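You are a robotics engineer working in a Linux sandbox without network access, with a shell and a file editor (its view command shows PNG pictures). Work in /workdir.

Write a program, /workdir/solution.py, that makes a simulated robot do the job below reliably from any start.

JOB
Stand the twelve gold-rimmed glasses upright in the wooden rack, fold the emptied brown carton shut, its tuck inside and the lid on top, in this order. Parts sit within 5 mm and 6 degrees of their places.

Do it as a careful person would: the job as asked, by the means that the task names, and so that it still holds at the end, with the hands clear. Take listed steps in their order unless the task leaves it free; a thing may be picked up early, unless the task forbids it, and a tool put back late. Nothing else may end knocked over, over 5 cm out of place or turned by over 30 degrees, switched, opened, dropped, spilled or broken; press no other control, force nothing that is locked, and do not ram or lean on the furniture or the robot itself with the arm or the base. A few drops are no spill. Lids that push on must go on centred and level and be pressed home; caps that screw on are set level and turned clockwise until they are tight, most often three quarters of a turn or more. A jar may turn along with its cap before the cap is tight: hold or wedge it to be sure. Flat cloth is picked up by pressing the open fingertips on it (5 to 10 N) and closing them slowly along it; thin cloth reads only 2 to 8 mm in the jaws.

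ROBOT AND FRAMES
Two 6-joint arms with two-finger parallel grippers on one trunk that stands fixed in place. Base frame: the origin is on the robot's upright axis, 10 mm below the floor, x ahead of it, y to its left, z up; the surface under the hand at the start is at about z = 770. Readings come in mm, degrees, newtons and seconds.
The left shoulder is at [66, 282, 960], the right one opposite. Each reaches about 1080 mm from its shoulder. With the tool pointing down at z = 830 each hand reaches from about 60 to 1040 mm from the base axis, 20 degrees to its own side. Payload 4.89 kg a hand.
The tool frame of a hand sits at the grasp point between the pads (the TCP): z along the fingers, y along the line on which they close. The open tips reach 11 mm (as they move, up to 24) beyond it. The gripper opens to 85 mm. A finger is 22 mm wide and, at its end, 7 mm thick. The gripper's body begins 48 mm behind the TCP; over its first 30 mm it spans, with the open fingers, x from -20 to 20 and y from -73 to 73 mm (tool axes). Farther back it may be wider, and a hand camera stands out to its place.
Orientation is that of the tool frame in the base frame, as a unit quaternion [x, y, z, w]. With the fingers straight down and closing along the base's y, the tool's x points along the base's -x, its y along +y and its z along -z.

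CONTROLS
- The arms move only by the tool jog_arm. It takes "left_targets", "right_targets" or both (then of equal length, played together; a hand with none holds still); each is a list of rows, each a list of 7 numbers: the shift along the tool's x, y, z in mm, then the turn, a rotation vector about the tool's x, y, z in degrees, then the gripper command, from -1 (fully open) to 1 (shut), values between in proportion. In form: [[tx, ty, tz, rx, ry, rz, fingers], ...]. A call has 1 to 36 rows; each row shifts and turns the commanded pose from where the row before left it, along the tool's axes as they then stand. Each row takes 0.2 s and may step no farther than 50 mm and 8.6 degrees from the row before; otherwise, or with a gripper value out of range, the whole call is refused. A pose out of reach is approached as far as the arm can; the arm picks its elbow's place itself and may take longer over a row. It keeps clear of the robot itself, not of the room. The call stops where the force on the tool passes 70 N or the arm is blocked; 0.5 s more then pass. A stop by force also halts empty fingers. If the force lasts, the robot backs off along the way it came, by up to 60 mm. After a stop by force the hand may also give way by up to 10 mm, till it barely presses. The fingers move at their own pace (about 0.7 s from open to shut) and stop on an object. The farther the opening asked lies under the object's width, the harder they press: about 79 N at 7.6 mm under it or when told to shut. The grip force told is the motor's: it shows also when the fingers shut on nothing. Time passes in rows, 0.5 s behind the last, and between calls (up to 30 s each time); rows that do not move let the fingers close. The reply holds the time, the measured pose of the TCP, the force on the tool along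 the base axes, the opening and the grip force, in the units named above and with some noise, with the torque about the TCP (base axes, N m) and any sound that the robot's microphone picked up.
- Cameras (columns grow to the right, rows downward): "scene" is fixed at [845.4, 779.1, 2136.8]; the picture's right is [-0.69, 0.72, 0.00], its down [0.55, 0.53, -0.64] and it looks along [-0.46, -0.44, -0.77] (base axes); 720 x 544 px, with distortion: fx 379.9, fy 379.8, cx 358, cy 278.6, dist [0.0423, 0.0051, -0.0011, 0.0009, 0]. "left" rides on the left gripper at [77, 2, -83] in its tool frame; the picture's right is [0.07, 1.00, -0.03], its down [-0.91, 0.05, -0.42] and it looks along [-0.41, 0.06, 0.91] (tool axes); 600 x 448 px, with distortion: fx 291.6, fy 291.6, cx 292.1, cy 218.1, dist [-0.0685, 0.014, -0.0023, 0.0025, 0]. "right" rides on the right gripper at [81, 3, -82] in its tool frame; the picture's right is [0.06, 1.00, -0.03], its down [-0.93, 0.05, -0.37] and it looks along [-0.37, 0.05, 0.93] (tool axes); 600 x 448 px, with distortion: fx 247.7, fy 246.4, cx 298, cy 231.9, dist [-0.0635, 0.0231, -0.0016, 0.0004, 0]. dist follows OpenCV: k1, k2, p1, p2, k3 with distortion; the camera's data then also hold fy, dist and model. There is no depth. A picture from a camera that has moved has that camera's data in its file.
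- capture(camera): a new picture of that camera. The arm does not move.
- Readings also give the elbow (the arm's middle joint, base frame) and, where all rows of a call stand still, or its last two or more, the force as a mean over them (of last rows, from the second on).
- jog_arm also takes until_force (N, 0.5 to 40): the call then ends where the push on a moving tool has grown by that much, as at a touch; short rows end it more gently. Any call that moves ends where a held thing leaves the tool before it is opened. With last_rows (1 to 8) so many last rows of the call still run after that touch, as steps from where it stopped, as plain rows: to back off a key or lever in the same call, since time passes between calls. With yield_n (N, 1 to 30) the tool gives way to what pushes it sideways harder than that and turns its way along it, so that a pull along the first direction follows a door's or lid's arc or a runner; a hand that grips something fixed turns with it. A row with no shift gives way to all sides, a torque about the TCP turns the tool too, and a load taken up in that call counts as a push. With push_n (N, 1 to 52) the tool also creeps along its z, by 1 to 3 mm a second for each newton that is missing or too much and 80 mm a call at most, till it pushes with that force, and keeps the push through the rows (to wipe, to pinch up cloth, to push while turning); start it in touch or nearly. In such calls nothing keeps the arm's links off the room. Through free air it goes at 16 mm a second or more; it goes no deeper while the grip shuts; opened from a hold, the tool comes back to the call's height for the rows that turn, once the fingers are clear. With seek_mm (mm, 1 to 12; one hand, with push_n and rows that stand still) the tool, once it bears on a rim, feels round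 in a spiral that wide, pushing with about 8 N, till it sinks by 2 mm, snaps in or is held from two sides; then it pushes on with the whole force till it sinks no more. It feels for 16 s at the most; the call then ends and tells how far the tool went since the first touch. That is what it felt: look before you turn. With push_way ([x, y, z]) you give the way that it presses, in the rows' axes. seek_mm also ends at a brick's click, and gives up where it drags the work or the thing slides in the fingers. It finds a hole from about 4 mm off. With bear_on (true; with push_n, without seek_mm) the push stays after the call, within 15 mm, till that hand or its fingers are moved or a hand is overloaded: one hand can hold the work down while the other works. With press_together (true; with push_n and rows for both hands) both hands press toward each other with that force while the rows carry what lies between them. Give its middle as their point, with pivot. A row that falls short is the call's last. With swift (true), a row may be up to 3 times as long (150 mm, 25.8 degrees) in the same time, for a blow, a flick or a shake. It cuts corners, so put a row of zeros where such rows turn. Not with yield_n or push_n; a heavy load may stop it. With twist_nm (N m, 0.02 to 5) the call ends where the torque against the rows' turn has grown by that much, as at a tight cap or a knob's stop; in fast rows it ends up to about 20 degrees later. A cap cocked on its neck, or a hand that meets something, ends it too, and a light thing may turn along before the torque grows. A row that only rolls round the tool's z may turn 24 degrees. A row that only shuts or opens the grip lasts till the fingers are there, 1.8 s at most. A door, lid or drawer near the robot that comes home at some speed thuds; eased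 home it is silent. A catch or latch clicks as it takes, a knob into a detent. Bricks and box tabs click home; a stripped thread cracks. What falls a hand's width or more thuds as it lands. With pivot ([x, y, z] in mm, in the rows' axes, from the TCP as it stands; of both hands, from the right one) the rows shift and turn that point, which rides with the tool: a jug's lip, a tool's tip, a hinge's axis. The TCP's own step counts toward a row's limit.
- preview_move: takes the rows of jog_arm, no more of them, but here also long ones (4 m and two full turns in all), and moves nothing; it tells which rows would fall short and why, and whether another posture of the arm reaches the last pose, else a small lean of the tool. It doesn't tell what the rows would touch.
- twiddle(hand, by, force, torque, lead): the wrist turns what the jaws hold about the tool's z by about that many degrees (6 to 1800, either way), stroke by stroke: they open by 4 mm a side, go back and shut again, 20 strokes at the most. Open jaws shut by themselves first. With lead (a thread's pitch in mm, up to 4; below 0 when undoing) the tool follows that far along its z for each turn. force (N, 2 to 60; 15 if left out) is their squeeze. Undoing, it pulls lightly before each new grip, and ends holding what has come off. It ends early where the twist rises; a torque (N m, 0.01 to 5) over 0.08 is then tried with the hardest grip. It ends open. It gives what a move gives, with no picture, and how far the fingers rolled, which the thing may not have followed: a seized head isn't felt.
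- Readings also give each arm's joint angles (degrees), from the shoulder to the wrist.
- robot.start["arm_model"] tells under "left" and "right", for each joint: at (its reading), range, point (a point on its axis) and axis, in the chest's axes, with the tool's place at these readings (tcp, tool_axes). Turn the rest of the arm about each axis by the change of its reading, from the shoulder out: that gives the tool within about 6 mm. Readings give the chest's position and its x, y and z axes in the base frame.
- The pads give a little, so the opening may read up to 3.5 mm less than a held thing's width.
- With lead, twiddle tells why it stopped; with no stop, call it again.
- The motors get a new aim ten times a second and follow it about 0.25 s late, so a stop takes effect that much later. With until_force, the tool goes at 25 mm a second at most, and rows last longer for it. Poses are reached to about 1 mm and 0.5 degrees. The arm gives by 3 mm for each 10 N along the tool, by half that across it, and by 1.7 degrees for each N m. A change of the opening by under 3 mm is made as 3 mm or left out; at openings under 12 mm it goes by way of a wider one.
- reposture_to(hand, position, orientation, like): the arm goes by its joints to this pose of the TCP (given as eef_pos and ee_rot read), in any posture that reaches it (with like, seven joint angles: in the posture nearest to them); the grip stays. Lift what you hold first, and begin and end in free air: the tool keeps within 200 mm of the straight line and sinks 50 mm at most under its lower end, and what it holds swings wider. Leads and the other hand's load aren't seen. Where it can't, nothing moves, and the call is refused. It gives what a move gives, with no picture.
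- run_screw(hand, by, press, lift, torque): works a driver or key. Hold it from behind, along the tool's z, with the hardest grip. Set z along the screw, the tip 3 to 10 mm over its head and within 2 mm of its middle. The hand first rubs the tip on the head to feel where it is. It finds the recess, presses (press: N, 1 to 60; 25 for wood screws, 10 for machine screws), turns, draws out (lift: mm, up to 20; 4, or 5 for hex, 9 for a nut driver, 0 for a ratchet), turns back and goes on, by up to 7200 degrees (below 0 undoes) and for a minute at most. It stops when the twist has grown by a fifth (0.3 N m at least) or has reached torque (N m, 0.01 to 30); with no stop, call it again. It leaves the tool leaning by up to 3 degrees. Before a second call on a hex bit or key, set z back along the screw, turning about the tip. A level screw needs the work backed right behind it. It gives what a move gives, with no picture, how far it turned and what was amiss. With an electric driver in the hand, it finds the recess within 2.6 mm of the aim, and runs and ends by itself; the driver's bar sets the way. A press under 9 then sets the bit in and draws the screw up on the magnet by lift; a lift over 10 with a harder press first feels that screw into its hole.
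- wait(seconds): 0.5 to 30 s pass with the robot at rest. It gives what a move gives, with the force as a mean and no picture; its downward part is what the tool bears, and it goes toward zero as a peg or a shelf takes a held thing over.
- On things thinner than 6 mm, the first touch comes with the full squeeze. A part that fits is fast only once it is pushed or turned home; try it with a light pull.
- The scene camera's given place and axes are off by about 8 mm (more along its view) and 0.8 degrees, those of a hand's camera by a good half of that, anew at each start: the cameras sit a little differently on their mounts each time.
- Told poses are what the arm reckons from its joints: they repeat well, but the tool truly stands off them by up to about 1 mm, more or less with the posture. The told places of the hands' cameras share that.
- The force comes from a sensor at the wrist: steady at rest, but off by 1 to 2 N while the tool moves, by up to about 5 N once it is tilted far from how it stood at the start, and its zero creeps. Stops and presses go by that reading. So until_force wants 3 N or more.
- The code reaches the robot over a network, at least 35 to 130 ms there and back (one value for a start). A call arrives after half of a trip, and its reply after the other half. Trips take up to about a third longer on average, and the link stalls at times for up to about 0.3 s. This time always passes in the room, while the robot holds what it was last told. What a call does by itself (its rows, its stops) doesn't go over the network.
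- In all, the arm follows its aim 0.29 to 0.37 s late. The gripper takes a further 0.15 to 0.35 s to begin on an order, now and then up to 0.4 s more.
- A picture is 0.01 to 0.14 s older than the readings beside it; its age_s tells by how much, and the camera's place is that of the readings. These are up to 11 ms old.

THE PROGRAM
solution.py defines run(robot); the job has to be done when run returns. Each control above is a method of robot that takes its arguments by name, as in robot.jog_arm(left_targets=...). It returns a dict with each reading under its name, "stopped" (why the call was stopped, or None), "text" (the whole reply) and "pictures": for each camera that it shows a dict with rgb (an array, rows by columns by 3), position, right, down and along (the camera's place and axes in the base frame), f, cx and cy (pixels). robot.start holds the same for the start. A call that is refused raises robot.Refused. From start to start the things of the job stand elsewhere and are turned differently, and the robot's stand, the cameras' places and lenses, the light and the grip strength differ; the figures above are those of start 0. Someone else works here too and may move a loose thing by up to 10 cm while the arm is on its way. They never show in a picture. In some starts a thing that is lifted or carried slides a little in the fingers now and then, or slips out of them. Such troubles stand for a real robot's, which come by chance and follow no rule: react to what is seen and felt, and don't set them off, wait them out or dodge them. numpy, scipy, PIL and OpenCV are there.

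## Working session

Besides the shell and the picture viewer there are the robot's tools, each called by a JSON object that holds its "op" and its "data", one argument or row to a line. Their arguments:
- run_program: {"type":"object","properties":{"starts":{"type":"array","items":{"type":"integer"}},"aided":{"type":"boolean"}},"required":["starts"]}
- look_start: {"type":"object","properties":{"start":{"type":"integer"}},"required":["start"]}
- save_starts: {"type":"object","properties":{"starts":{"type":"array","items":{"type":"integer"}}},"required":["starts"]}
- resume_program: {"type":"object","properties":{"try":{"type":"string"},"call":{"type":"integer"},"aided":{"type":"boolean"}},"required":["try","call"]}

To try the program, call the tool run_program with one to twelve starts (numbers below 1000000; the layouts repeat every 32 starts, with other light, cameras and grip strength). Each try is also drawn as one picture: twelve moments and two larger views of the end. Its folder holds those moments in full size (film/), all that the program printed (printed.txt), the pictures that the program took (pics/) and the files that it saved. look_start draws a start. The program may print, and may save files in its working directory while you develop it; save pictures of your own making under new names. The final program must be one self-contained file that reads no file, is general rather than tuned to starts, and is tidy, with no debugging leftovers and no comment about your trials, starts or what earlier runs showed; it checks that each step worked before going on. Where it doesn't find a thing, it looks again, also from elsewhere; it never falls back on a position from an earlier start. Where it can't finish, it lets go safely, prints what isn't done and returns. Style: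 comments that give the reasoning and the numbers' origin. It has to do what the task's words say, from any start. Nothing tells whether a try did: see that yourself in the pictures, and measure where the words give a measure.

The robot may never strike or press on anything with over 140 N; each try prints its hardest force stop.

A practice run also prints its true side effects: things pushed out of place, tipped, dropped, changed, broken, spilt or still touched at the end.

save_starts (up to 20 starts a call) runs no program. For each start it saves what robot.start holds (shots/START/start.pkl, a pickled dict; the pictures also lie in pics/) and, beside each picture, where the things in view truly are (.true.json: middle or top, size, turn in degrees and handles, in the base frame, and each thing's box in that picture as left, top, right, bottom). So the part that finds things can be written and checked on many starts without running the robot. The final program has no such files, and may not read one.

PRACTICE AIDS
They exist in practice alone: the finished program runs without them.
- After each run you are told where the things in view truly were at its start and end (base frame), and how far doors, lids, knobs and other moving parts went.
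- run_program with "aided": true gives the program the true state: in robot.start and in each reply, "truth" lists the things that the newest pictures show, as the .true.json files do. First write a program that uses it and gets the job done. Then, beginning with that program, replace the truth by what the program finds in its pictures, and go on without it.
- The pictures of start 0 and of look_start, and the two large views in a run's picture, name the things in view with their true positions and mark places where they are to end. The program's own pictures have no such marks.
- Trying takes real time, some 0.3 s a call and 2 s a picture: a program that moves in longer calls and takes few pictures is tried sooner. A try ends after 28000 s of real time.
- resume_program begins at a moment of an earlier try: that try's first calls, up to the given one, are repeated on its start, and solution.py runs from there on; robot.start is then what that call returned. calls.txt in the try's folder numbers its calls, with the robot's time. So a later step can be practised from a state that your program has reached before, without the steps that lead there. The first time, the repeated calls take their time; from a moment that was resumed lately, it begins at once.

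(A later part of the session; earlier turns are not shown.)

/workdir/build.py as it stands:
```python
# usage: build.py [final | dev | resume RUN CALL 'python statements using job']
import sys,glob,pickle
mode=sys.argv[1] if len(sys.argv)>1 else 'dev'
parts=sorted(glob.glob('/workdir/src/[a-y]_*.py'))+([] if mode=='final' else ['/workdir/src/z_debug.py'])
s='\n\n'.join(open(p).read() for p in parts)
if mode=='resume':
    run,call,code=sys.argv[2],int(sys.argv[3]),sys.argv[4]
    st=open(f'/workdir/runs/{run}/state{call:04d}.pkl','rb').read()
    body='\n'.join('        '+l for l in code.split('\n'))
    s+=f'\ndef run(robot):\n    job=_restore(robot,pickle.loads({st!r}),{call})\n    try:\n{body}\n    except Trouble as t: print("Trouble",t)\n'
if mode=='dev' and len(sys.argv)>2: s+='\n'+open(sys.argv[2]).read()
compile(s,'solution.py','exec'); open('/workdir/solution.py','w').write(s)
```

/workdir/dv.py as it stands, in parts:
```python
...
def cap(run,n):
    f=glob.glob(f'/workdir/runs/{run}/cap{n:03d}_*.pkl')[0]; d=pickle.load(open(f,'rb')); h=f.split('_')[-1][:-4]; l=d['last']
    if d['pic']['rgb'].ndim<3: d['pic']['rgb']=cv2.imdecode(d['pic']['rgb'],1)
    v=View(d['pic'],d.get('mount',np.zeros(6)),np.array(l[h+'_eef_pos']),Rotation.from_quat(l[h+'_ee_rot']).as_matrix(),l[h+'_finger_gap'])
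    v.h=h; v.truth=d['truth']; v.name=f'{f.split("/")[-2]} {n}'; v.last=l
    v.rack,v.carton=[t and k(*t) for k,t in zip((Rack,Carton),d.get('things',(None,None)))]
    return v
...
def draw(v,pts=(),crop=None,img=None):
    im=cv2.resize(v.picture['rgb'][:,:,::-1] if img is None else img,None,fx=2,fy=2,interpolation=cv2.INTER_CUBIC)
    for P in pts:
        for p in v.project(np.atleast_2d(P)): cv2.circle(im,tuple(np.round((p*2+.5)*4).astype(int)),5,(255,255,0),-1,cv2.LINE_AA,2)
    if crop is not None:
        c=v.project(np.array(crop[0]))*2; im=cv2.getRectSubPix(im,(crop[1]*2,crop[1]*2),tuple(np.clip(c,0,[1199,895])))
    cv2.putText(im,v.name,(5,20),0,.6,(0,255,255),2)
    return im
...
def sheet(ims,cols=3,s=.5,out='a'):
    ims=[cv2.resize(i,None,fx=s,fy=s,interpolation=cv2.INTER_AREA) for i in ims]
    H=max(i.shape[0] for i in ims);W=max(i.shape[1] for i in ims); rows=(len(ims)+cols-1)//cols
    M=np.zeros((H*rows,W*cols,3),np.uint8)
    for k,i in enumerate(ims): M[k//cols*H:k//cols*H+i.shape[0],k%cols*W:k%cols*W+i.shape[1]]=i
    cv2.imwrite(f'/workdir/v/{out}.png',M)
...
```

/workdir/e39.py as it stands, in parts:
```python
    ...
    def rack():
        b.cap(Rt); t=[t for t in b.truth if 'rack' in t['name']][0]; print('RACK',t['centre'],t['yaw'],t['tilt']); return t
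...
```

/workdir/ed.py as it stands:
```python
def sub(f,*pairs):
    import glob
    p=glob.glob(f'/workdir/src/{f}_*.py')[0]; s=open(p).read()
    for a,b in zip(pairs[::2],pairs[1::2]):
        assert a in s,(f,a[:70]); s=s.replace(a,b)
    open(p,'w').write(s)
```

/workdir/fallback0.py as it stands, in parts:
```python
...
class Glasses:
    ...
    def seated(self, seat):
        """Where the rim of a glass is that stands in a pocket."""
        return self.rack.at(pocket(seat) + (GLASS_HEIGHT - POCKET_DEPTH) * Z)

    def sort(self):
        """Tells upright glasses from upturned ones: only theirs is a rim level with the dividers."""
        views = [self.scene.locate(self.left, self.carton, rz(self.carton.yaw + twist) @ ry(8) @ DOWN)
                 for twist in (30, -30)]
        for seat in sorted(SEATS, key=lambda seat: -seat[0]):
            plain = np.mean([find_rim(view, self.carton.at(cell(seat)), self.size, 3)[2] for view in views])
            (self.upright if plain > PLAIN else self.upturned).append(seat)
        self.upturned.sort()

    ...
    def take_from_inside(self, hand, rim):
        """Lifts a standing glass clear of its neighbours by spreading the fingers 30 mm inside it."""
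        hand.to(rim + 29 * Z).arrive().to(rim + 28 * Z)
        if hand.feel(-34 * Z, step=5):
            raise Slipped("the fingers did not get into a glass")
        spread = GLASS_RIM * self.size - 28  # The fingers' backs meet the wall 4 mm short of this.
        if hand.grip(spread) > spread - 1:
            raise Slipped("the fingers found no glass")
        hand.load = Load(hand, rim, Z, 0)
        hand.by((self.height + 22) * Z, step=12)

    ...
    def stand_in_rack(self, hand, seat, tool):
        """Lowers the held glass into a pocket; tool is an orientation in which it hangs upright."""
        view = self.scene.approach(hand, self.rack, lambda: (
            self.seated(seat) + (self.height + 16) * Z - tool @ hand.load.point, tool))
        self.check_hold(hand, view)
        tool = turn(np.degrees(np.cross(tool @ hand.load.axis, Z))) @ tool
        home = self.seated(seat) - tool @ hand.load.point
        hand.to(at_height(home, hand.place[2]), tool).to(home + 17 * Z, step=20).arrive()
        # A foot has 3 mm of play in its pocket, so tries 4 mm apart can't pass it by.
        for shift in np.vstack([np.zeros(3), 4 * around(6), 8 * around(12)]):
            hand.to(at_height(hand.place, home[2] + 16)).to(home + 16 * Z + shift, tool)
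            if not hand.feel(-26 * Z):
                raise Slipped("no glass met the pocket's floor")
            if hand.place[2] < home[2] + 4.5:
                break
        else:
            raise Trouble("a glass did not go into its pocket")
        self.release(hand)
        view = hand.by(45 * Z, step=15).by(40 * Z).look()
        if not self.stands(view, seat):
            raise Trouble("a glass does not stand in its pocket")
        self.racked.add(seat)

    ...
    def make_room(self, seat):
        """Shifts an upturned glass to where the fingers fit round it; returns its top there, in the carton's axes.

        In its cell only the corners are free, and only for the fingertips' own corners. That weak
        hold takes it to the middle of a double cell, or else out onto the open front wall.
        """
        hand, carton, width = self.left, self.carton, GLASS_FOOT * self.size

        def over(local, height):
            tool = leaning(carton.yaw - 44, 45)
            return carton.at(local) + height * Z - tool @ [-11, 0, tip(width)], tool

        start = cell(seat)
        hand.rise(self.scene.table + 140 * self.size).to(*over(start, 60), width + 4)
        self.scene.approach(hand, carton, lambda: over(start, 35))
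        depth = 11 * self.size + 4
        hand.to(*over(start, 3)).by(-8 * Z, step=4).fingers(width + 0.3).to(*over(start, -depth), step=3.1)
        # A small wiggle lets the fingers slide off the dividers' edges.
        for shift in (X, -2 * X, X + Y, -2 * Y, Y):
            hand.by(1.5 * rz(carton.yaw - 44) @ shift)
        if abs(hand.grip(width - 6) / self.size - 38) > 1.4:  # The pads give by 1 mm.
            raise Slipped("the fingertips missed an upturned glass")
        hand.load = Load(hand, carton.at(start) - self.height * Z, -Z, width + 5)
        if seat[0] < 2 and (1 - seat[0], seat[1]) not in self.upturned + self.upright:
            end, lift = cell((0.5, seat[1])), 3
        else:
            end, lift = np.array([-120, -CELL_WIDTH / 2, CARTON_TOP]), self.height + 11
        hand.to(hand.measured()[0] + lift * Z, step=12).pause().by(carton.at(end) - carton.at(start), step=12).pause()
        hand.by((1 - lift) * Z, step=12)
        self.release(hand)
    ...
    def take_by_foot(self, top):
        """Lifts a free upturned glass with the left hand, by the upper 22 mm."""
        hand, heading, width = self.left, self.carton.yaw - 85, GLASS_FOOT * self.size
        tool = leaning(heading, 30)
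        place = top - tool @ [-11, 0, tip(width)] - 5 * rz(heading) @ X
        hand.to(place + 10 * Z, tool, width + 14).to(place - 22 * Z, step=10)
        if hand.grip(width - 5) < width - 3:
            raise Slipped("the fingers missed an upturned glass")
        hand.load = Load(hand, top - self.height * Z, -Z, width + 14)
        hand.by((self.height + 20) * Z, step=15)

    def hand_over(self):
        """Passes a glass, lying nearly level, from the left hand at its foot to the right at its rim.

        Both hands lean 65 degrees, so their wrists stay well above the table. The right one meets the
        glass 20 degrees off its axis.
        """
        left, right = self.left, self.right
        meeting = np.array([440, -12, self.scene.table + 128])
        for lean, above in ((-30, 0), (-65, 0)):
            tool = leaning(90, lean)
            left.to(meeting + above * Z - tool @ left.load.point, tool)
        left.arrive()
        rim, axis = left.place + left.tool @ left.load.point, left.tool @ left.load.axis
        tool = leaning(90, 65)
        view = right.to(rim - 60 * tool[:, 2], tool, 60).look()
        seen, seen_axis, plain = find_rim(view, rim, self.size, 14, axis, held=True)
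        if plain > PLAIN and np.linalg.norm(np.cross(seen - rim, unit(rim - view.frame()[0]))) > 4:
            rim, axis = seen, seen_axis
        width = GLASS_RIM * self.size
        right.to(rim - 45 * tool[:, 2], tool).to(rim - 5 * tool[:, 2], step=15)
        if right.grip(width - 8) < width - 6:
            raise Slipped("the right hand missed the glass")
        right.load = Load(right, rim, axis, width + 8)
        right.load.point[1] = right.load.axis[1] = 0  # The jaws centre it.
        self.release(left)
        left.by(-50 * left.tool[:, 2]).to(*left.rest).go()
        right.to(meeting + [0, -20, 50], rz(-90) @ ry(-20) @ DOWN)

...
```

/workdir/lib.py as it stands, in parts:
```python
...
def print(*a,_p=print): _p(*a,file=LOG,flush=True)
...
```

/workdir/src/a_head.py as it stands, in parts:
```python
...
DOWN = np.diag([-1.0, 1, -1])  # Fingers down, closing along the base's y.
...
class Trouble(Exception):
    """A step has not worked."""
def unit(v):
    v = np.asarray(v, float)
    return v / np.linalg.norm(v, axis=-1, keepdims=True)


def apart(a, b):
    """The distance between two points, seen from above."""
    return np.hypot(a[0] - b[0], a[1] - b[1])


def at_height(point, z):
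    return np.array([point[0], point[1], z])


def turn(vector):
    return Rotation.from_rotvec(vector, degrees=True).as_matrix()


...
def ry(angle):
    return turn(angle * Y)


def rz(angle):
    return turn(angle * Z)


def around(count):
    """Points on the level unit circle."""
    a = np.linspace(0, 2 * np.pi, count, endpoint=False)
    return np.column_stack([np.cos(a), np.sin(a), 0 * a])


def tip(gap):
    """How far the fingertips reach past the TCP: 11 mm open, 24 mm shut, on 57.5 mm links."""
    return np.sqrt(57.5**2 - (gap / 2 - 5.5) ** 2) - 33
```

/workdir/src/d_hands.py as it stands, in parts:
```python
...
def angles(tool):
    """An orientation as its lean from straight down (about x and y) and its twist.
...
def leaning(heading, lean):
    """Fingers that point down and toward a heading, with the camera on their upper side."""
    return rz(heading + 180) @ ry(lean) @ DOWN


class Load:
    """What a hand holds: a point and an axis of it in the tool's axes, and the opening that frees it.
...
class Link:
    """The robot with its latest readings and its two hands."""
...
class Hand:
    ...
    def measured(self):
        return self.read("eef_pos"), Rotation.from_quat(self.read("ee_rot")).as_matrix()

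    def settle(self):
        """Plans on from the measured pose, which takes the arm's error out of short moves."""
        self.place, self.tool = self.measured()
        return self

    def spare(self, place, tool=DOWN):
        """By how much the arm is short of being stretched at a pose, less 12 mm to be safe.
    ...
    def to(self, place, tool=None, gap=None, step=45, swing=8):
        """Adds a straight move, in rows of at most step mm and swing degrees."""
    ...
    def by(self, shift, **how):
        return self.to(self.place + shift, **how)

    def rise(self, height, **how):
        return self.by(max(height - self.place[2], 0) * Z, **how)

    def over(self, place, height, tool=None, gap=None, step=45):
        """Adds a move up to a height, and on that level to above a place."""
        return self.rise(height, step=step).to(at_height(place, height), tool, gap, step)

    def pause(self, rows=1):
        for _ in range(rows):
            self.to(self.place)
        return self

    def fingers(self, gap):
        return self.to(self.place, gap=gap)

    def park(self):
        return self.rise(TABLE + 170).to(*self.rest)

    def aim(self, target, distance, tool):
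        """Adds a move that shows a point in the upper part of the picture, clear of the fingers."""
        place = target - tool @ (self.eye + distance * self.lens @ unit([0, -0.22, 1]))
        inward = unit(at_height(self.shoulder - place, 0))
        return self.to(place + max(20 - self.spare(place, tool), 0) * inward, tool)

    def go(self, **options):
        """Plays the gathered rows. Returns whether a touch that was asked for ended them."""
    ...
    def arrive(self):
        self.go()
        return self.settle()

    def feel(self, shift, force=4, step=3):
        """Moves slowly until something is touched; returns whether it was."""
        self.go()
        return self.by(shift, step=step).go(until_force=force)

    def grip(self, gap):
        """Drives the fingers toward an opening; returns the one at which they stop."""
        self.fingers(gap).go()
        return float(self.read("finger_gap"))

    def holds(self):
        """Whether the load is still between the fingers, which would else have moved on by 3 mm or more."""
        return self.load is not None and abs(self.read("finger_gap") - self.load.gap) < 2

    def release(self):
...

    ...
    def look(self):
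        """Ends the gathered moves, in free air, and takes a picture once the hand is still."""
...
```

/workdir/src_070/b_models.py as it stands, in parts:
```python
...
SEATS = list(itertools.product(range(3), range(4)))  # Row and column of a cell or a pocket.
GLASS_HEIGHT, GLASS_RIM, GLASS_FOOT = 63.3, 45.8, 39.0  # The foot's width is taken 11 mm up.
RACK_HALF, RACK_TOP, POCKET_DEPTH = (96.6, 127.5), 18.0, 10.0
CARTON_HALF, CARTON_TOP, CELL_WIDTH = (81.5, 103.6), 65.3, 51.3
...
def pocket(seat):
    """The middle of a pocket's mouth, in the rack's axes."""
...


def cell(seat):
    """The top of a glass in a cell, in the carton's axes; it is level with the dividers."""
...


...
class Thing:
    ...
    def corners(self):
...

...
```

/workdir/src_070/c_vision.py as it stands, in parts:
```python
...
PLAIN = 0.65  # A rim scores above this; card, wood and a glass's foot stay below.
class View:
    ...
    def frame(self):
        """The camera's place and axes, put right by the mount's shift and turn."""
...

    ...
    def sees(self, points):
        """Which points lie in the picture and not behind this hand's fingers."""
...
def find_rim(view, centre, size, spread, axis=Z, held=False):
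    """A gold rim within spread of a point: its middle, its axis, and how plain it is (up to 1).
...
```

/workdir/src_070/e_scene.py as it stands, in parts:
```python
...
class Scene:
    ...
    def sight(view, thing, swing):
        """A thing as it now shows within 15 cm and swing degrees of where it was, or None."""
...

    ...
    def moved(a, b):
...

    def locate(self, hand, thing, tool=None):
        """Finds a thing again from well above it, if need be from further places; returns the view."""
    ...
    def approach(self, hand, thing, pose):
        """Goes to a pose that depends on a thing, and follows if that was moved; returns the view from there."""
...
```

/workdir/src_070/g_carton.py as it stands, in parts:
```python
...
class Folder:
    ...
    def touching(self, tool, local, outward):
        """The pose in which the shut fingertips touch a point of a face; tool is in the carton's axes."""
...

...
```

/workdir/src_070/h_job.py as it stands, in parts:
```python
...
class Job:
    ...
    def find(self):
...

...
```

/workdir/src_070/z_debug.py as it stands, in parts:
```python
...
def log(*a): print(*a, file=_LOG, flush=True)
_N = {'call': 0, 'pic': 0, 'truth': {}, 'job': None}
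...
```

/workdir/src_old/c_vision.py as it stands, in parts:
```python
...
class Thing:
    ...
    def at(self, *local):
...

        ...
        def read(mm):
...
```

```bash
cd /workdir && python3 - <<'E'
from ed import sub
sub('d','''        """Whether the load is still between the fingers, which would else have moved on by 3 mm or more."""
        return self.load is not None and abs(self.read("finger_gap") - self.load.gap) < 2''',
'''        """Whether a load keeps the fingers short of the opening that they were told."""
        return self.load is not None and (self.read("finger_gap") - self.gap) * np.sign(self.load.free - self.gap) > 1''',
'''        self.point, self.axis = (point - place) @ tool, axis @ tool
        self.gap, self.free = hand.read("finger_gap"), free''','''        self.point, self.axis, self.free = (point - place) @ tool, axis @ tool, free''')
sub('c','''    first = unit(np.cross(axis, [0.8, 0.36, 0.48]))  # Any direction along which no glass lies.
    circle = around(48) @ np.array([first, np.cross(axis, first), axis])
''','''    circle = around(48, axis)
''','''    if view.sees(centre + 22 * size * around(48)).sum() < 12:''','''    if view.sees(centre + 22 * size * around(48, axis)).sum() < 12:''')
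sub('a','''def around(count):
    """Points on the level unit circle."""
    a = np.linspace(0, 2 * np.pi, count, endpoint=False)
    return np.column_stack([np.cos(a), np.sin(a), 0 * a])''','''def around(count, axis=Z):
    """Points on the unit circle round an axis."""
    first = unit(np.cross(axis, [0.8, 0.36, 0.48]))  # Any direction along which no axis lies.
    a = np.linspace(0, 2 * np.pi, count, endpoint=False)[:, None]
    return np.cos(a) * first + np.sin(a) * np.cross(axis, first)''')
E
cat >> src/c_vision.py <<'E'


def find_stray(views, middle, size, known):
    return middle, Z, 0.0
E
cat > src/f_glasses.py <<'E'
# --------------------------------------------------------------------------------- the glasses


class Glasses:
    """Knows where each glass is, and moves them between carton, rack and table.

    A glass is struck off these lists when work on it begins, so after any trouble it is looked for anew.
    """

    def __init__(self, scene):
        self.scene, self.left, self.right = scene, scene.left, scene.right
        self.rack, self.carton, self.size = scene.rack, scene.carton, scene.size
        self.height = GLASS_HEIGHT * self.size
        self.upright, self.upturned = [], []  # Seats in the carton.
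        self.racked = set()  # Seats in the rack.
        self.loose = []  # Rim and axis of those that are anywhere else.

    def seated(self, seat):
        """Where the rim of a glass is that stands in a pocket."""
        return self.rack.at(pocket(seat) + (GLASS_HEIGHT - POCKET_DEPTH) * Z)

    def clear(self):
        """The height of a hand whose glass passes 16 mm over those in the rack."""
        return self.seated(SEATS[0])[2] + self.height + 16

    def sort(self):
        """Tells upright glasses from upturned ones: only theirs is a rim level with the dividers."""
        views = [self.scene.locate(self.left, self.carton, rz(self.carton.yaw + twist) @ ry(lean) @ DOWN)
                 for twist, lean in ((40, 8), (0, 0), (-40, 8))]
        for seat in SEATS:
            plain = np.mean([find_rim(view, self.carton.at(cell(seat)), self.size, 3)[2] for view in views])
            (self.upright if plain > 0.8 else self.upturned).append(seat)  # A rim that shows whole scores 1.

    def shares(self, for_left):
        """The free pockets for the left hand (so many nearest to it) and for the right, farthest first."""
        def farthest(hand, seats):
            return sorted(seats, key=lambda seat: hand.spare(self.seated(seat)))

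        free = farthest(self.left, set(SEATS) - self.racked)
        split = len(free) - for_left
        return free[split:], farthest(self.right, free[:split])

    def take_from_inside(self, hand, view, rim, axis=Z):
        """Lifts an upright glass clear of its neighbours by spreading the fingers 30 mm inside it."""
        rim, _, plain = find_rim(view, rim, self.size, 12, axis)
        if plain < PLAIN:
            raise Trouble("a glass is not where it was")
        tool = turn(np.degrees(np.cross(Z, axis))) @ hand.tool
        hand.to(rim + 29 * axis, tool).arrive().to(rim + 28 * axis, tool)
        if hand.feel(-34 * axis, step=5):
            raise Trouble("the fingers did not get into a glass")
        hand.grip(GLASS_RIM * self.size - 28)  # The fingers' backs meet the wall 4 mm short of this.
        hand.load = Load(hand, rim, axis, 0)
        if not hand.holds():
            raise Trouble("the fingers found no glass")
        hand.by((self.height + 22) * Z, step=12)

    def stand_in_rack(self, hand, tool):
        """Lowers the held glass into a free pocket; tool is an orientation in which it hangs upright."""
        lefts, rights = self.shares(len(self.upright) + (hand is self.left))
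        seat = (lefts if hand is self.left else rights)[0]
        tool = turn(np.degrees(np.cross(tool @ hand.load.axis, Z))) @ tool
        hold = tool @ hand.load.point
        hand.rise(self.clear() - hold[2], step=20)
        self.scene.approach(hand, self.rack, lambda: (at_height(self.seated(seat), self.clear()) - hold, tool))
        home = self.seated(seat) - hold
        if hand.to(at_height(home, hand.place[2]), tool).feel(home + 17 * Z - hand.place, force=6, step=5):
            raise Trouble("a glass met something over its pocket")
        hand.settle()
        # A foot has 3 mm of play in its pocket, so tries 4 mm apart can't pass it by.
        for shift in np.vstack([np.zeros(3), 4 * around(6)]):
            if not hand.to(at_height(home + shift, hand.place[2]), tool).feel(home + shift - 10 * Z - hand.place):
                raise Trouble("no glass met the pocket's floor")
            if hand.place[2] < home[2] + 4.5:
                break
            hand.by(12 * Z)
        else:
            raise Trouble("a glass did not go into its pocket")
        hand.release()
        view = hand.by(45 * Z, step=15).by(40 * Z).look()
        self.scene.follow(view, self.rack)
        if not self.stands(view, seat):
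            raise Trouble("a glass does not stand in its pocket")
        self.racked.add(seat)

    def stands(self, view, seat):
        """Whether a rim shows over a pocket; one whose foot rode on the edge would be 12 mm off."""
        rim, _, plain = find_rim(view, self.seated(seat), self.size, 8)
        return plain > PLAIN and apart(rim, self.seated(seat)) < 6

    def put_down(self, hand):
        """Sets the held glass on the free table, upright, upturned or lying as is nearest to the hold."""
        load = hand.load
        spot = next(spot for spot in self.scene.yard() if all(apart(spot, rim) > 65 for rim, _ in self.loose))
        tool = leaning(self.scene.home.yaw - 90, (load.slant() + 45) % 90 - 45)
        hold = tool @ load.point
        hand.over(spot - hold, self.clear() - hold[2], tool, step=25).to(spot - hold + (self.height + 15) * Z, step=20)
        if not hand.feel(-(self.height + 25) * Z, step=4):
            raise Trouble("no glass met the table")
        hand.release()
        rim = hand.place + hold
        hand.by(45 * Z, step=15).rise(self.clear())
        return rim

    def rack_upright(self):
        seat = self.upright.pop()
        hand, tool = self.left, rz(self.carton.yaw) @ DOWN
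        hand.rise(self.clear() - 10)
        view = self.scene.approach(hand, self.carton, lambda: (self.carton.at(cell(seat)) + 70 * Z, tool, 3))
        self.take_from_inside(hand, view, self.carton.at(cell(seat)))
        self.stand_in_rack(hand, tool)

    def make_room(self, seat):
        """Shifts an upturned glass to where the fingers fit round it; returns its top there, in the carton's axes.

        In its cell only the corners are free, and only for the fingertips' own corners. That weak
        hold takes it to the middle of a double cell, or else out onto the open front wall.
        """
        hand, carton, width = self.left, self.carton, GLASS_FOOT * self.size

        def above(local, height):
            tool = leaning(carton.yaw - 44, 45)
            return carton.at(local) + height * Z - tool @ [-11, 0, tip(width)], tool

        start = cell(seat)
        hand.rise(self.clear() - 10).to(*above(start, 60), width + 4)
        self.scene.approach(hand, carton, lambda: above(start, 35))
        depth = 11 * self.size + 4
        hand.to(*above(start, 3)).by(-8 * Z, step=4).fingers(width + 0.3).to(*above(start, -depth), step=3.1)
        # A small wiggle lets the fingers slide off the dividers' edges, on which they bear with some 10 N.
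        for shift in (X, -2 * X, X + Y, -2 * Y, Y):
            hand.by(1.5 * rz(carton.yaw - 44) @ shift)
        if hand.go(until_force=30) or abs(hand.grip(width - 6) / self.size - 38) > 1.4:  # The pads give by 1 mm.
            hand.fingers(width + 5).go()
            raise Trouble("the fingertips missed an upturned glass")
        hand.load = Load(hand, carton.at(start) - self.height * Z, -Z, width + 5)
        if seat[0] < 2:  # The other half of the double cell is empty by now: the upright glasses went first.
            end, lift = cell((0.5, seat[1])), 3
        else:
            end, lift = np.array([-120, -CELL_WIDTH / 2, CARTON_TOP]), self.height + 11
        hand.to(hand.measured()[0] + lift * Z, step=12).pause().by(carton.at(end) - carton.at(start), step=12).pause()
        hand.by((1 - lift) * Z, step=12).release()
        hand.by(15 * Z)
        return end

    def take_by_foot(self, top):
        """Lifts a free upturned glass with the left hand, by the upper 22 mm."""
        hand, heading, width = self.left, self.carton.yaw - 85, GLASS_FOOT * self.size
        tool = leaning(heading, 30)
        place = top - tool @ [-11, 0, tip(width)] - 5 * rz(heading) @ X
        if hand.to(place + 10 * Z, tool, width + 14).feel(-32 * Z, force=12, step=5):
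            raise Trouble("the fingers did not get round an upturned glass")
        hand.grip(width - 5)
        hand.load = Load(hand, top - self.height * Z, -Z, width + 14)
        if not hand.holds():
            raise Trouble("the fingers missed an upturned glass")
        hand.by((self.height + 20) * Z, step=15)

    def hand_over(self):
        """Passes a glass, lying nearly level, from the left hand at its foot to the right at its rim.

        This is done over the free table. The glass points 5 degrees up and the right hand 25 down,
        which keeps both wrists well above the table.
        """
        left, right = self.left, self.right
        front = min(self.scene.yard()[0][0] + 45, self.carton.corners()[:, 0].min())
        meeting = np.array([max(front - 80, 440), -12, self.scene.table + 105])  # Open fingers span 73 mm a side.
        left.over(meeting + 50 * Y, max(left.place[2], self.clear() - 10))
        for lean in (-60, -95):
            tool = leaning(90, min(left.load.slant() + lean, 0))
            left.to(meeting - tool @ left.load.point, tool)
        left.arrive()
        rim, axis = left.place + left.tool @ left.load.point, left.tool @ left.load.axis
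        tool = leaning(90, 65)
        view = right.to(rim - 60 * tool[:, 2], tool, 60).look()
        seen, seen_axis, plain = find_rim(view, rim, self.size, 14, axis, held=True)
        if plain > PLAIN and np.linalg.norm(np.cross(seen - rim, unit(rim - view.frame()[0]))) > 4:
            rim, axis = seen, seen_axis  # It has slid in the fingers.
        width = GLASS_RIM * self.size
        right.to(rim - 45 * tool[:, 2], tool).to(rim - 5 * tool[:, 2], step=15).grip(width - 8)
        right.load = Load(right, rim, axis, width + 8)
        right.load.point[1] = right.load.axis[1] = 0  # The jaws centre it.
        if not right.holds():
            raise Trouble("the right hand missed the glass")
        left.release()
        left.by(-50 * left.tool[:, 2]).to(*left.rest).go()
        right.to(meeting + [0, -20, 60], rz(-90) @ ry(-20) @ DOWN)

    def turn_into_rack(self):
        self.hand_over()
        # Turned 45 degrees to the rack, the fingers open between the neighbouring glasses.
        self.stand_in_rack(self.right, rz(self.rack.yaw + 45) @ ry(-20) @ DOWN)
        self.right.park().go()

    def rack_upturned(self):
        self.take_by_foot(self.carton.at(self.make_room(self.upturned.pop(0))))
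        self.turn_into_rack()
E
```

```text
(no output)
```

```bash
cd /workdir && cat >> src/f_glasses.py <<'E'

    def take_by_side(self, rim, axis):
        """Lifts a lying glass from above with the left hand, 16 mm from its foot."""
        hand, free = self.left, GLASS_RIM * self.size + 16
        for way in (axis, -axis):  # A rim doesn't show on which side the foot lies, so the fingers feel for it.
            tool = leaning(np.degrees(np.arctan2(-way[1], -way[0])), -max(np.degrees(np.arcsin(way[2])), 0))
            if not -160 < angles(tool)[2] < 115:  # The wrist doesn't roll so far.
                tool = tool @ rz(180)
            place = rim - (self.height - 16) * way - 9 * tool[:, 2]  # The tips end 6 mm over its ground.
            hand.over(place, max(self.clear(), place[2] + 60), tool, free).to(place - 50 * tool[:, 2])
            if not hand.feel(50 * tool[:, 2], step=5):
                hand.grip(GLASS_FOOT * self.size - 5)
                hand.load = Load(hand, rim, way, free)
                if hand.holds():
                    hand.rise(self.clear(), step=15)
                    return
                hand.release()
        raise Trouble("the fingers missed a lying glass")

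    def rack_loose(self):
        rim, axis = self.loose.pop()
        if axis[2] > STANDING:
            hand = self.right if self.right.spare(rim + 90 * Z) > 0 else self.left
            tool = rz(self.rack.yaw) @ DOWN
            view = hand.over(rim, max(self.clear(), rim[2] + 70), tool, 3).to(rim + 70 * Z).look()
            self.take_from_inside(hand, view, rim, axis)
            self.stand_in_rack(hand, tool)
            hand.park().go()
            return
        if axis[2] < -STANDING:
            self.left.over(rim, max(self.clear(), rim[2] + self.height + 50), leaning(self.carton.yaw - 85, 30))
            self.take_by_foot(rim - self.height * axis)
        else:
            self.take_by_side(rim, axis)
            if self.left.load.slant() < 0:  # The camera would be in the right hand's way.
                self.take_by_side(self.put_down(self.left), rz(self.scene.home.yaw) @ -Y)
        self.turn_into_rack()

    def missing(self):
        return len(SEATS) - len(self.upright) - len(self.upturned) - len(self.racked) - len(self.loose)

    def packed(self, seat, upright):
        """Where the rim of a glass is that stands in a cell."""
        return self.carton.at(cell(seat)) - (0 if upright else self.height) * Z

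    def known(self):
        """Rim and axis of all the glasses on the lists."""
        rims = [self.packed(seat, seat in self.upright) for seat in self.upright + self.upturned]
        return [(rim, Z) for rim in rims + [self.seated(seat) for seat in self.racked]] + self.loose

    def look_round(self, hand, middle):
        """Four views of a place: one from straight above, which sees into the cells, and three from 20 degrees."""
        hand.rise(self.scene.table + 230)
        return [hand.aim(middle + 30 * Z, 310, rz(twist) @ ry(lean) @ DOWN).look()
                for twist, lean in ((90, -8), (0, -8), (0, 12), (-90, -8))]
E
python3 - <<'E'
from ed import sub
sub('f','''        if seat[0] < 2:  # The other half of the double cell is empty by now: the upright glasses went first.''',
'''        if seat[0] < 2 and (1 - seat[0], seat[1]) not in self.upturned + self.upright:''')
sub('d','''axis @ tool, free
''','''axis @ tool, free

    def slant(self):
        """The lean of the tool at which the axis points straight down."""
        return np.degrees(np.arctan2(-self.axis[0], self.axis[2]))
''')
sub('e','''        self.rack = self.carton = self.size = self.table = None
''','''        self.rack = self.carton = self.size = self.table = None
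        self.home = None  # Where the rack is to stand while it is filled.
''','''    def locate(self''','''    def follow(self, view, thing, limit=np.inf):
        """Takes a thing's place from a view, if it shows within a limit of the old; returns whether it did."""
        found = self.sight(view, thing, 10)
        if not found or self.moved(found, thing) > limit:
            return False
        thing.place, thing.yaw = found.place, found.yaw
        return True

    def yard(self):
        """Spots on the free table, 45 mm before the rack's right half and 70 mm apart."""
        racks = [rack for rack in (self.home, self.rack) if rack.place[2] == self.table]
        nearest = min(racks, key=lambda rack: rack.place[0])
        return nearest.at([[-RACK_HALF[0] - 45, -30 - 70 * k / self.size, 0] for k in range(3)])

    def locate(self''','''            found = self.sight(view, thing, 10)
            if found and self.moved(found, thing) < 6:
                thing.place, thing.yaw = found.place, found.yaw
                return view
''','''            if self.follow(view, thing, 6):
                return view
''')
sub('g','''        found = self.scene.sight(hand.to(*self.touching(tool, viewpoint, Z), 0).look(), self.carton, 10)
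        if not found or self.scene.moved(found, self.carton) > 15:
            raise Trouble("the carton did not stay in place")
        self.carton.place, self.carton.yaw = found.place, found.yaw
''','''        if not self.scene.follow(hand.to(*self.touching(tool, viewpoint, Z), 0).look(), self.carton, 15):
            raise Trouble("the carton did not stay in place")
''')
sub('z',"'things': [","'known': _N['job'].glasses and _N['job'].glasses.known(), 'things': [")
E
cat > x1.py <<'E'
def run(robot):
    job = Job(Link(robot)); job.find(); g=job.glasses; s=job.scene; s.home=copy.deepcopy(s.rack); L,R=job.left,job.right
    while g.upright: g.rack_upright()
    def views(p):
        R.park().go(); log('VIEWS',_N['pic']+1,at_height(p,s.table).tolist()); g.look_round(L,at_height(p,s.table)); L.park().go()
    views(s.carton.place)
    for k in range(6):
      try:
        g.take_by_foot(s.carton.at(g.make_room(g.upturned.pop(0))))
        h=L
        if k==0: g.turn_into_rack(); continue
        if k==1: L.over([520,60,0],s.table+140); L.to([480,60,s.table+130],leaning(90,-30))
        if k==2: g.hand_over(); h=R; R.to(at_height(s.rack.at([-20,-70,0]),g.clear()),rz(45)@ry(-20)@DOWN)
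        if k==3: L.by(rz(s.carton.yaw)@[-200,0,0])
        if k==4: L.by([14,20,0])
        h.release(); views(h.place.copy())
      except Trouble as t: print(k,t); L.fingers(60).park().go()
E
python3 build.py dev x1.py
```

```text
(no output)
```

{"op": "run_program", "data": {
  "starts": [5,12,22,31],
  "aided": true
}}

```text
start 5: the program ran to its end; ended at 533 s after 250 calls; force stops 1, the hardest at 87 N; side effects: none; picture: runs/074_start5/film.png
truly, at the start (base frame, mm): wooden glass rack middle [678.0, -113.0, 778.0], turned -87.0 degrees; gold-rimmed shot glass middle [837.0, 233.0, 802.0], turned -89.0 degrees; gold-rimmed shot glass middle [837.0, 183.0, 802.0], turned -89.0 degrees; gold-rimmed shot glass middle [838.0, 133.0, 802.0], turned -89.0 degrees; gold-rimmed shot glass middle [839.0, 83.0, 802.0], turned -89.0 degrees; gold-rimmed shot glass middle [785.0, 232.0, 802.0], turned -89.0 degrees; gold-rimmed shot glass middle [786.0, 182.0, 802.0], turned -89.0 degrees; gold-rimmed shot glass middle [786.0, 132.0, 802.0], turned -89.0 degrees; gold-rimmed shot glass middle [787.0, 82.0, 802.0], turned -89.0 degrees; gold-rimmed shot glass middle [733.0, 232.0, 802.0], turned -89.0 degrees; gold-rimmed shot glass middle [734.0, 182.0, 802.0], turned -89.0 degrees; gold-rimmed shot glass middle [735.0, 131.0, 802.0], turned -89.0 degrees; gold-rimmed shot glass middle [735.0, 81.0, 802.0], turned -89.0 degrees; brown carton middle [786.0, 157.0, 801.0], turned -89.0 degrees; kitchen scale tare button middle [603.0, 420.0, 788.0], slid to -0.0 (shut 0.0, open 2.0); kitchen scale middle [689.0, 475.0, 778.0], turned -90.0 degrees
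truly, at the end (base frame, mm): wooden glass rack middle [678.0, -113.0, 778.0], turned -87.0 degrees; gold-rimmed shot glass middle [734.0, -19.0, 808.0], turned -90.0 degrees; gold-rimmed shot glass middle [654.0, 111.0, 792.0], turned -38.0 degrees; gold-rimmed shot glass middle [619.0, -146.0, 808.0], turned -90.0 degrees; gold-rimmed shot glass middle [690.0, 153.0, 803.0], turned -87.0 degrees; gold-rimmed shot glass middle [493.0, 230.0, 789.0], turned -90.0 degrees; gold-rimmed shot glass middle [676.0, -82.0, 808.0], turned -90.0 degrees; gold-rimmed shot glass middle [690.0, -212.0, 804.0], turned 48.0 degrees; gold-rimmed shot glass middle [672.0, -22.0, 808.0], turned -89.0 degrees; gold-rimmed shot glass middle [615.0, -86.0, 808.0], turned -89.0 degrees; gold-rimmed shot glass middle [474.0, 67.0, 789.0], turned -4.0 degrees; gold-rimmed shot glass middle [613.0, -26.0, 808.0], turned -88.0 degrees; gold-rimmed shot glass middle [737.0, -79.0, 808.0], turned 59.0 degrees; brown carton middle [789.0, 160.0, 801.0], turned -89.0 degrees; brown carton slotted tuck middle [600.0, 157.0, 779.0], turned to 40.1 degrees (shut 0.0, open 80.0); brown carton top flap middle [620.0, 158.0, 771.0], turned to 89.4 degrees (shut 0.0, open 100.0)
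truly, parts that move: kitchen scale tare button slides from 0 (shut) to 2 (open) mm: -0 at the start, -0 to -0 on the way, -0 at the end; brown carton lid turns from 0 (shut) to 100 (open) degrees: 60 at the start, 60 to 60.4 on the way, 60.4 at the end; brown carton slotted tuck turns from 0 (shut) to 80 (open) degrees: 40 at the start, 40 to 40.1 on the way, 40.1 at the end; brown carton front wall turns from 0 (shut) to 90 (open) degrees: 90 at the start, 90 to 90 on the way, 90 at the end; brown carton top flap turns from 0 (shut) to 100 (open) degrees: 87 at the start, 87 to 89.4 on the way, 89.4 at the end; brown carton back wall turns from 0 (shut) to 90 (open) degrees: 40.1 at the start, 40.1 to 43.2 on the way, 43.2 at the end
5 stopped in row 31 (left hand): the force on the tool passed its limit at 87 N (the readings are from after the stop); the commanded pose is now the measured one

start 12: the program ran to its end; ended at 548 s after 250 calls; force stops 1, the hardest at 83 N; side effects: none; picture: runs/074_start12/film.png
truly, at the start (base frame, mm): wooden glass rack middle [707.0, -47.0, 775.0], turned -91.0 degrees; gold-rimmed shot glass middle [843.0, 309.0, 802.0], turned -90.0 degrees; gold-rimmed shot glass middle [843.0, 254.0, 802.0], turned -90.0 degrees; gold-rimmed shot glass middle [844.0, 198.0, 802.0], turned -90.0 degrees; gold-rimmed shot glass middle [844.0, 143.0, 802.0], turned -90.0 degrees; gold-rimmed shot glass middle [786.0, 309.0, 802.0], turned -90.0 degrees; gold-rimmed shot glass middle [786.0, 253.0, 802.0], turned -90.0 degrees; gold-rimmed shot glass middle [787.0, 198.0, 802.0], turned -90.0 degrees; gold-rimmed shot glass middle [787.0, 143.0, 802.0], turned -90.0 degrees; gold-rimmed shot glass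 middle [729.0, 308.0, 802.0], turned -90.0 degrees; gold-rimmed shot glass middle [730.0, 253.0, 802.0], turned -90.0 degrees; gold-rimmed shot glass middle [730.0, 197.0, 802.0], turned -90.0 degrees; gold-rimmed shot glass middle [730.0, 142.0, 802.0], turned -90.0 degrees; brown carton middle [787.0, 226.0, 801.0], turned -90.0 degrees; brown carton slotted tuck middle [579.0, 224.0, 779.0], turned to 40.0 degrees (shut 0.0, open 80.0); brown carton top flap middle [600.0, 224.0, 769.0], turned to 87.1 degrees (shut 0.0, open 100.0)
truly, at the end (base frame, mm): wooden glass rack middle [707.0, -47.0, 775.0], turned -91.0 degrees; gold-rimmed shot glass middle [775.0, 52.0, 808.0], turned -90.0 degrees; gold-rimmed shot glass middle [662.0, 200.0, 859.0], turned -90.0 degrees; gold-rimmed shot glass middle [709.0, -13.0, 808.0], turned -89.0 degrees; gold-rimmed shot glass middle [673.0, 198.0, 803.0], turned -90.0 degrees; gold-rimmed shot glass middle [395.0, 306.0, 788.0], turned -89.0 degrees; gold-rimmed shot glass middle [640.0, -79.0, 808.0], turned -89.0 degrees; gold-rimmed shot glass middle [712.0, -184.0, 807.0], turned 17.0 degrees; gold-rimmed shot glass middle [707.0, 52.0, 808.0], turned -90.0 degrees; gold-rimmed shot glass middle [641.0, -13.0, 808.0], turned -90.0 degrees; gold-rimmed shot glass middle [479.0, 57.0, 788.0], turned -20.0 degrees; gold-rimmed shot glass middle [641.0, 54.0, 808.0], turned -90.0 degrees; gold-rimmed shot glass middle [772.0, -15.0, 808.0], turned 49.0 degrees; brown carton middle [787.0, 228.0, 801.0], turned -90.0 degrees; brown carton slotted tuck middle [580.0, 227.0, 776.0], turned to 47.7 degrees (shut 0.0, open 80.0); brown carton top flap middle [601.0, 227.0, 768.0], turned to 88.8 degrees (shut 0.0, open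 100.0)
truly, parts that move: brown carton slotted tuck turns from 0 (shut) to 80 (open) degrees: 40 at the start, 40 to 47.7 on the way, 47.7 at the end; brown carton top flap turns from 0 (shut) to 100 (open) degrees: 87.1 at the start, 87.1 to 92.5 on the way, 88.8 at the end; brown carton lid turns from 0 (shut) to 100 (open) degrees: 60 at the start, 60 to 60.5 on the way, 60.5 at the end; brown carton front wall turns from 0 (shut) to 90 (open) degrees: 90 at the start, 88.7 to 90 on the way, 90 at the end; brown carton back wall turns from 0 (shut) to 90 (open) degrees: 40.2 at the start, 40.2 to 44.8 on the way, 44.8 at the end
5 stopped in row 35 (left hand): the force on the tool passed its limit at 83 N (the readings are from after the stop); the commanded pose is now the measured one

start 22: the program ran to its end; ended at 550 s after 250 calls; force stops 0; side effects: none; picture: runs/074_start22/film.png
truly, at the start (base frame, mm): wooden glass rack middle [715.0, -100.0, 763.0], turned -72.0 degrees; gold-rimmed shot glass middle [847.0, 243.0, 786.0], turned -87.0 degrees; gold-rimmed shot glass middle [850.0, 194.0, 786.0], turned -87.0 degrees; gold-rimmed shot glass middle [852.0, 144.0, 786.0], turned -87.0 degrees; gold-rimmed shot glass middle [854.0, 95.0, 786.0], turned -87.0 degrees; gold-rimmed shot glass middle [796.0, 241.0, 786.0], turned -87.0 degrees; gold-rimmed shot glass middle [799.0, 191.0, 786.0], turned -87.0 degrees; gold-rimmed shot glass middle [801.0, 142.0, 786.0], turned -87.0 degrees; gold-rimmed shot glass middle [803.0, 92.0, 786.0], turned -87.0 degrees; gold-rimmed shot glass middle [745.0, 238.0, 786.0], turned -87.0 degrees; gold-rimmed shot glass middle [748.0, 189.0, 786.0], turned -87.0 degrees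; gold-rimmed shot glass middle [750.0, 139.0, 786.0], turned -87.0 degrees; gold-rimmed shot glass middle [752.0, 90.0, 786.0], turned -87.0 degrees; brown carton middle [800.0, 167.0, 785.0], turned -87.0 degrees; kitchen scale tare button middle [596.0, 410.0, 773.0], slid to -0.0 (shut 0.0, open 2.0); kitchen scale middle [692.0, 444.0, 763.0], turned -103.0 degrees
truly, at the end (base frame, mm): wooden glass rack middle [715.0, -100.0, 763.0], turned -72.0 degrees; gold-rimmed shot glass middle [668.0, -147.0, 792.0], turned -87.0 degrees; gold-rimmed shot glass middle [848.0, 197.0, 786.0], turned -87.0 degrees; gold-rimmed shot glass middle [706.0, -71.0, 792.0], turned -87.0 degrees; gold-rimmed shot glass middle [696.0, 158.0, 787.0], turned -121.0 degrees; gold-rimmed shot glass middle [547.0, 237.0, 785.0], turned -92.0 degrees; gold-rimmed shot glass middle [744.0, 3.0, 792.0], turned -88.0 degrees; gold-rimmed shot glass middle [776.0, -288.0, 774.0], turned 33.0 degrees; gold-rimmed shot glass middle [649.0, -90.0, 792.0], turned -87.0 degrees; gold-rimmed shot glass middle [687.0, -15.0, 792.0], turned -88.0 degrees; gold-rimmed shot glass middle [476.0, 79.0, 774.0], turned -12.0 degrees; gold-rimmed shot glass middle [630.0, -35.0, 792.0], turned -88.0 degrees; gold-rimmed shot glass middle [762.0, -53.0, 792.0], turned 74.0 degrees; brown carton middle [800.0, 171.0, 785.0], turned -87.0 degrees; brown carton slotted tuck middle [614.0, 162.0, 764.0], turned to 40.1 degrees (shut 0.0, open 80.0); brown carton top flap middle [633.0, 163.0, 756.0], turned to 88.5 degrees (shut 0.0, open 100.0)
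truly, parts that move: kitchen scale tare button slides from 0 (shut) to 2 (open) mm: -0 at the start, -0 to -0 on the way, -0 at the end; brown carton lid turns from 0 (shut) to 100 (open) degrees: 60 at the start, 60 to 60.4 on the way, 60.4 at the end; brown carton slotted tuck turns from 0 (shut) to 80 (open) degrees: 40 at the start, 40 to 40.1 on the way, 40.1 at the end; brown carton front wall turns from 0 (shut) to 90 (open) degrees: 90 at the start, 90 to 90 on the way, 90 at the end; brown carton top flap turns from 0 (shut) to 100 (open) degrees: 87 at the start, 87 to 88.5 on the way, 88.5 at the end; brown carton back wall turns from 0 (shut) to 90 (open) degrees: 40.1 at the start, 40.1 to 42.8 on the way, 42.8 at the end
5 stopped in row 6 (left hand): the held thing left the tool; the commanded pose is now the measured one

start 31: the program ran to its end; ended at 529 s after 250 calls; force stops 1, the hardest at 97 N; side effects: none; picture: runs/074_start31/film.png
truly, at the start (base frame, mm): wooden glass rack middle [679.0, -31.0, 765.0], turned -88.0 degrees; gold-rimmed shot glass middle [770.0, 324.0, 791.0], turned -101.0 degrees; gold-rimmed shot glass middle [760.0, 271.0, 791.0], turned -101.0 degrees; gold-rimmed shot glass middle [750.0, 218.0, 791.0], turned -101.0 degrees; gold-rimmed shot glass middle [740.0, 165.0, 791.0], turned -101.0 degrees; gold-rimmed shot glass middle [716.0, 334.0, 791.0], turned -101.0 degrees; gold-rimmed shot glass middle [706.0, 281.0, 791.0], turned -101.0 degrees; gold-rimmed shot glass middle [696.0, 228.0, 791.0], turned -101.0 degrees; gold-rimmed shot glass middle [686.0, 175.0, 791.0], turned -101.0 degrees; gold-rimmed shot glass middle [661.0, 344.0, 791.0], turned -101.0 degrees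; gold-rimmed shot glass middle [651.0, 291.0, 791.0], turned -101.0 degrees; gold-rimmed shot glass middle [641.0, 238.0, 791.0], turned -101.0 degrees; gold-rimmed shot glass middle [631.0, 185.0, 791.0], turned -101.0 degrees; brown carton middle [701.0, 255.0, 790.0], turned -101.0 degrees; brown carton slotted tuck middle [501.0, 292.0, 768.0], turned to 40.0 degrees (shut 0.0, open 80.0); brown carton top flap middle [522.0, 288.0, 759.0], turned to 87.1 degrees (shut 0.0, open 100.0)
truly, at the end (base frame, mm): wooden glass rack middle [679.0, -31.0, 765.0], turned -88.0 degrees; gold-rimmed shot glass middle [742.0, 68.0, 797.0], turned -101.0 degrees; gold-rimmed shot glass middle [590.0, 254.0, 846.0], turned -99.0 degrees; gold-rimmed shot glass middle [679.0, -1.0, 797.0], turned -101.0 degrees; gold-rimmed shot glass middle [606.0, 248.0, 792.0], turned -68.0 degrees; gold-rimmed shot glass middle [407.0, 389.0, 777.0], turned -98.0 degrees; gold-rimmed shot glass middle [618.0, -67.0, 797.0], turned -100.0 degrees; gold-rimmed shot glass middle [688.0, -163.0, 795.0], turned 27.0 degrees; gold-rimmed shot glass middle [678.0, 66.0, 797.0], turned -100.0 degrees; gold-rimmed shot glass middle [614.0, -1.0, 797.0], turned -101.0 degrees; gold-rimmed shot glass middle [480.0, 63.0, 777.0], turned -22.0 degrees; gold-rimmed shot glass middle [613.0, 64.0, 797.0], turned -100.0 degrees; gold-rimmed shot glass middle [744.0, 3.0, 797.0], turned 52.0 degrees; brown carton middle [703.0, 260.0, 790.0], turned -101.0 degrees; brown carton slotted tuck middle [503.0, 297.0, 767.0], turned to 40.2 degrees (shut 0.0, open 80.0); brown carton top flap middle [524.0, 293.0, 758.0], turned to 88.8 degrees (shut 0.0, open 100.0)
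truly, parts that move: brown carton slotted tuck turns from 0 (shut) to 80 (open) degrees: 40 at the start, 40 to 40.2 on the way, 40.2 at the end; brown carton top flap turns from 0 (shut) to 100 (open) degrees: 87.1 at the start, 87.1 to 88.8 on the way, 88.8 at the end; brown carton lid turns from 0 (shut) to 100 (open) degrees: 60 at the start, 60 to 60.5 on the way, 60.5 at the end; brown carton back wall turns from 0 (shut) to 90 (open) degrees: 40.2 at the start, 40.2 to 47 on the way, 47 at the end; brown carton front wall turns from 0 (shut) to 90 (open) degrees: 90 at the start, 90 to 90 on the way, 90 at the end; kitchen scale tare button slides from 0 (shut) to 2 (open) mm: -0 at the start, -0 to -0 on the way, -0 at the end
5 stopped in row 32 (left hand): the force on the tool passed its limit at 97 N (the readings are from after the stop); the commanded pose is now the measured one
```

```bash
cd /workdir && grep VIEWS runs/074_start22/log.txt | cut -c1-40; python3 - <<'E'
from dv import *
v=cap('074_start22',58); print([t for t in v.truth if 'shot' in t['name']][0])
ims=[]
for r,k in (('074_start22',1),('074_start22',2),('074_start5',2),('074_start5',4),('074_start12',2),('074_start31',4)):
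    n=[int(l.split()[1]) for l in open(f'runs/{r}/log.txt') if l.startswith('VIEWS')][k]
    ims.append(draw(cap(r,n+1)))
sheet(ims,3,.42)
E
```

```text
VIEWS 32 [800.9216239166632, 167.0570717
VIEWS 41 [480.0, 60.0, 753.2289374703178
VIEWS 47 [715.2305127704415, -170.815946
VIEWS 52 [570.9698378754406, 243.5416940
VIEWS 59 [698.338936980556, 168.34627548
{'name': 'gold-rimmed shot glass', 'centre': [668.0, -147.0, 792.0], 'size': [44.0, 44.0, 61.0], 'yaw': -87.0, 'tilt': 0, 'foot_top_z': [762.0, 823.0]}
```

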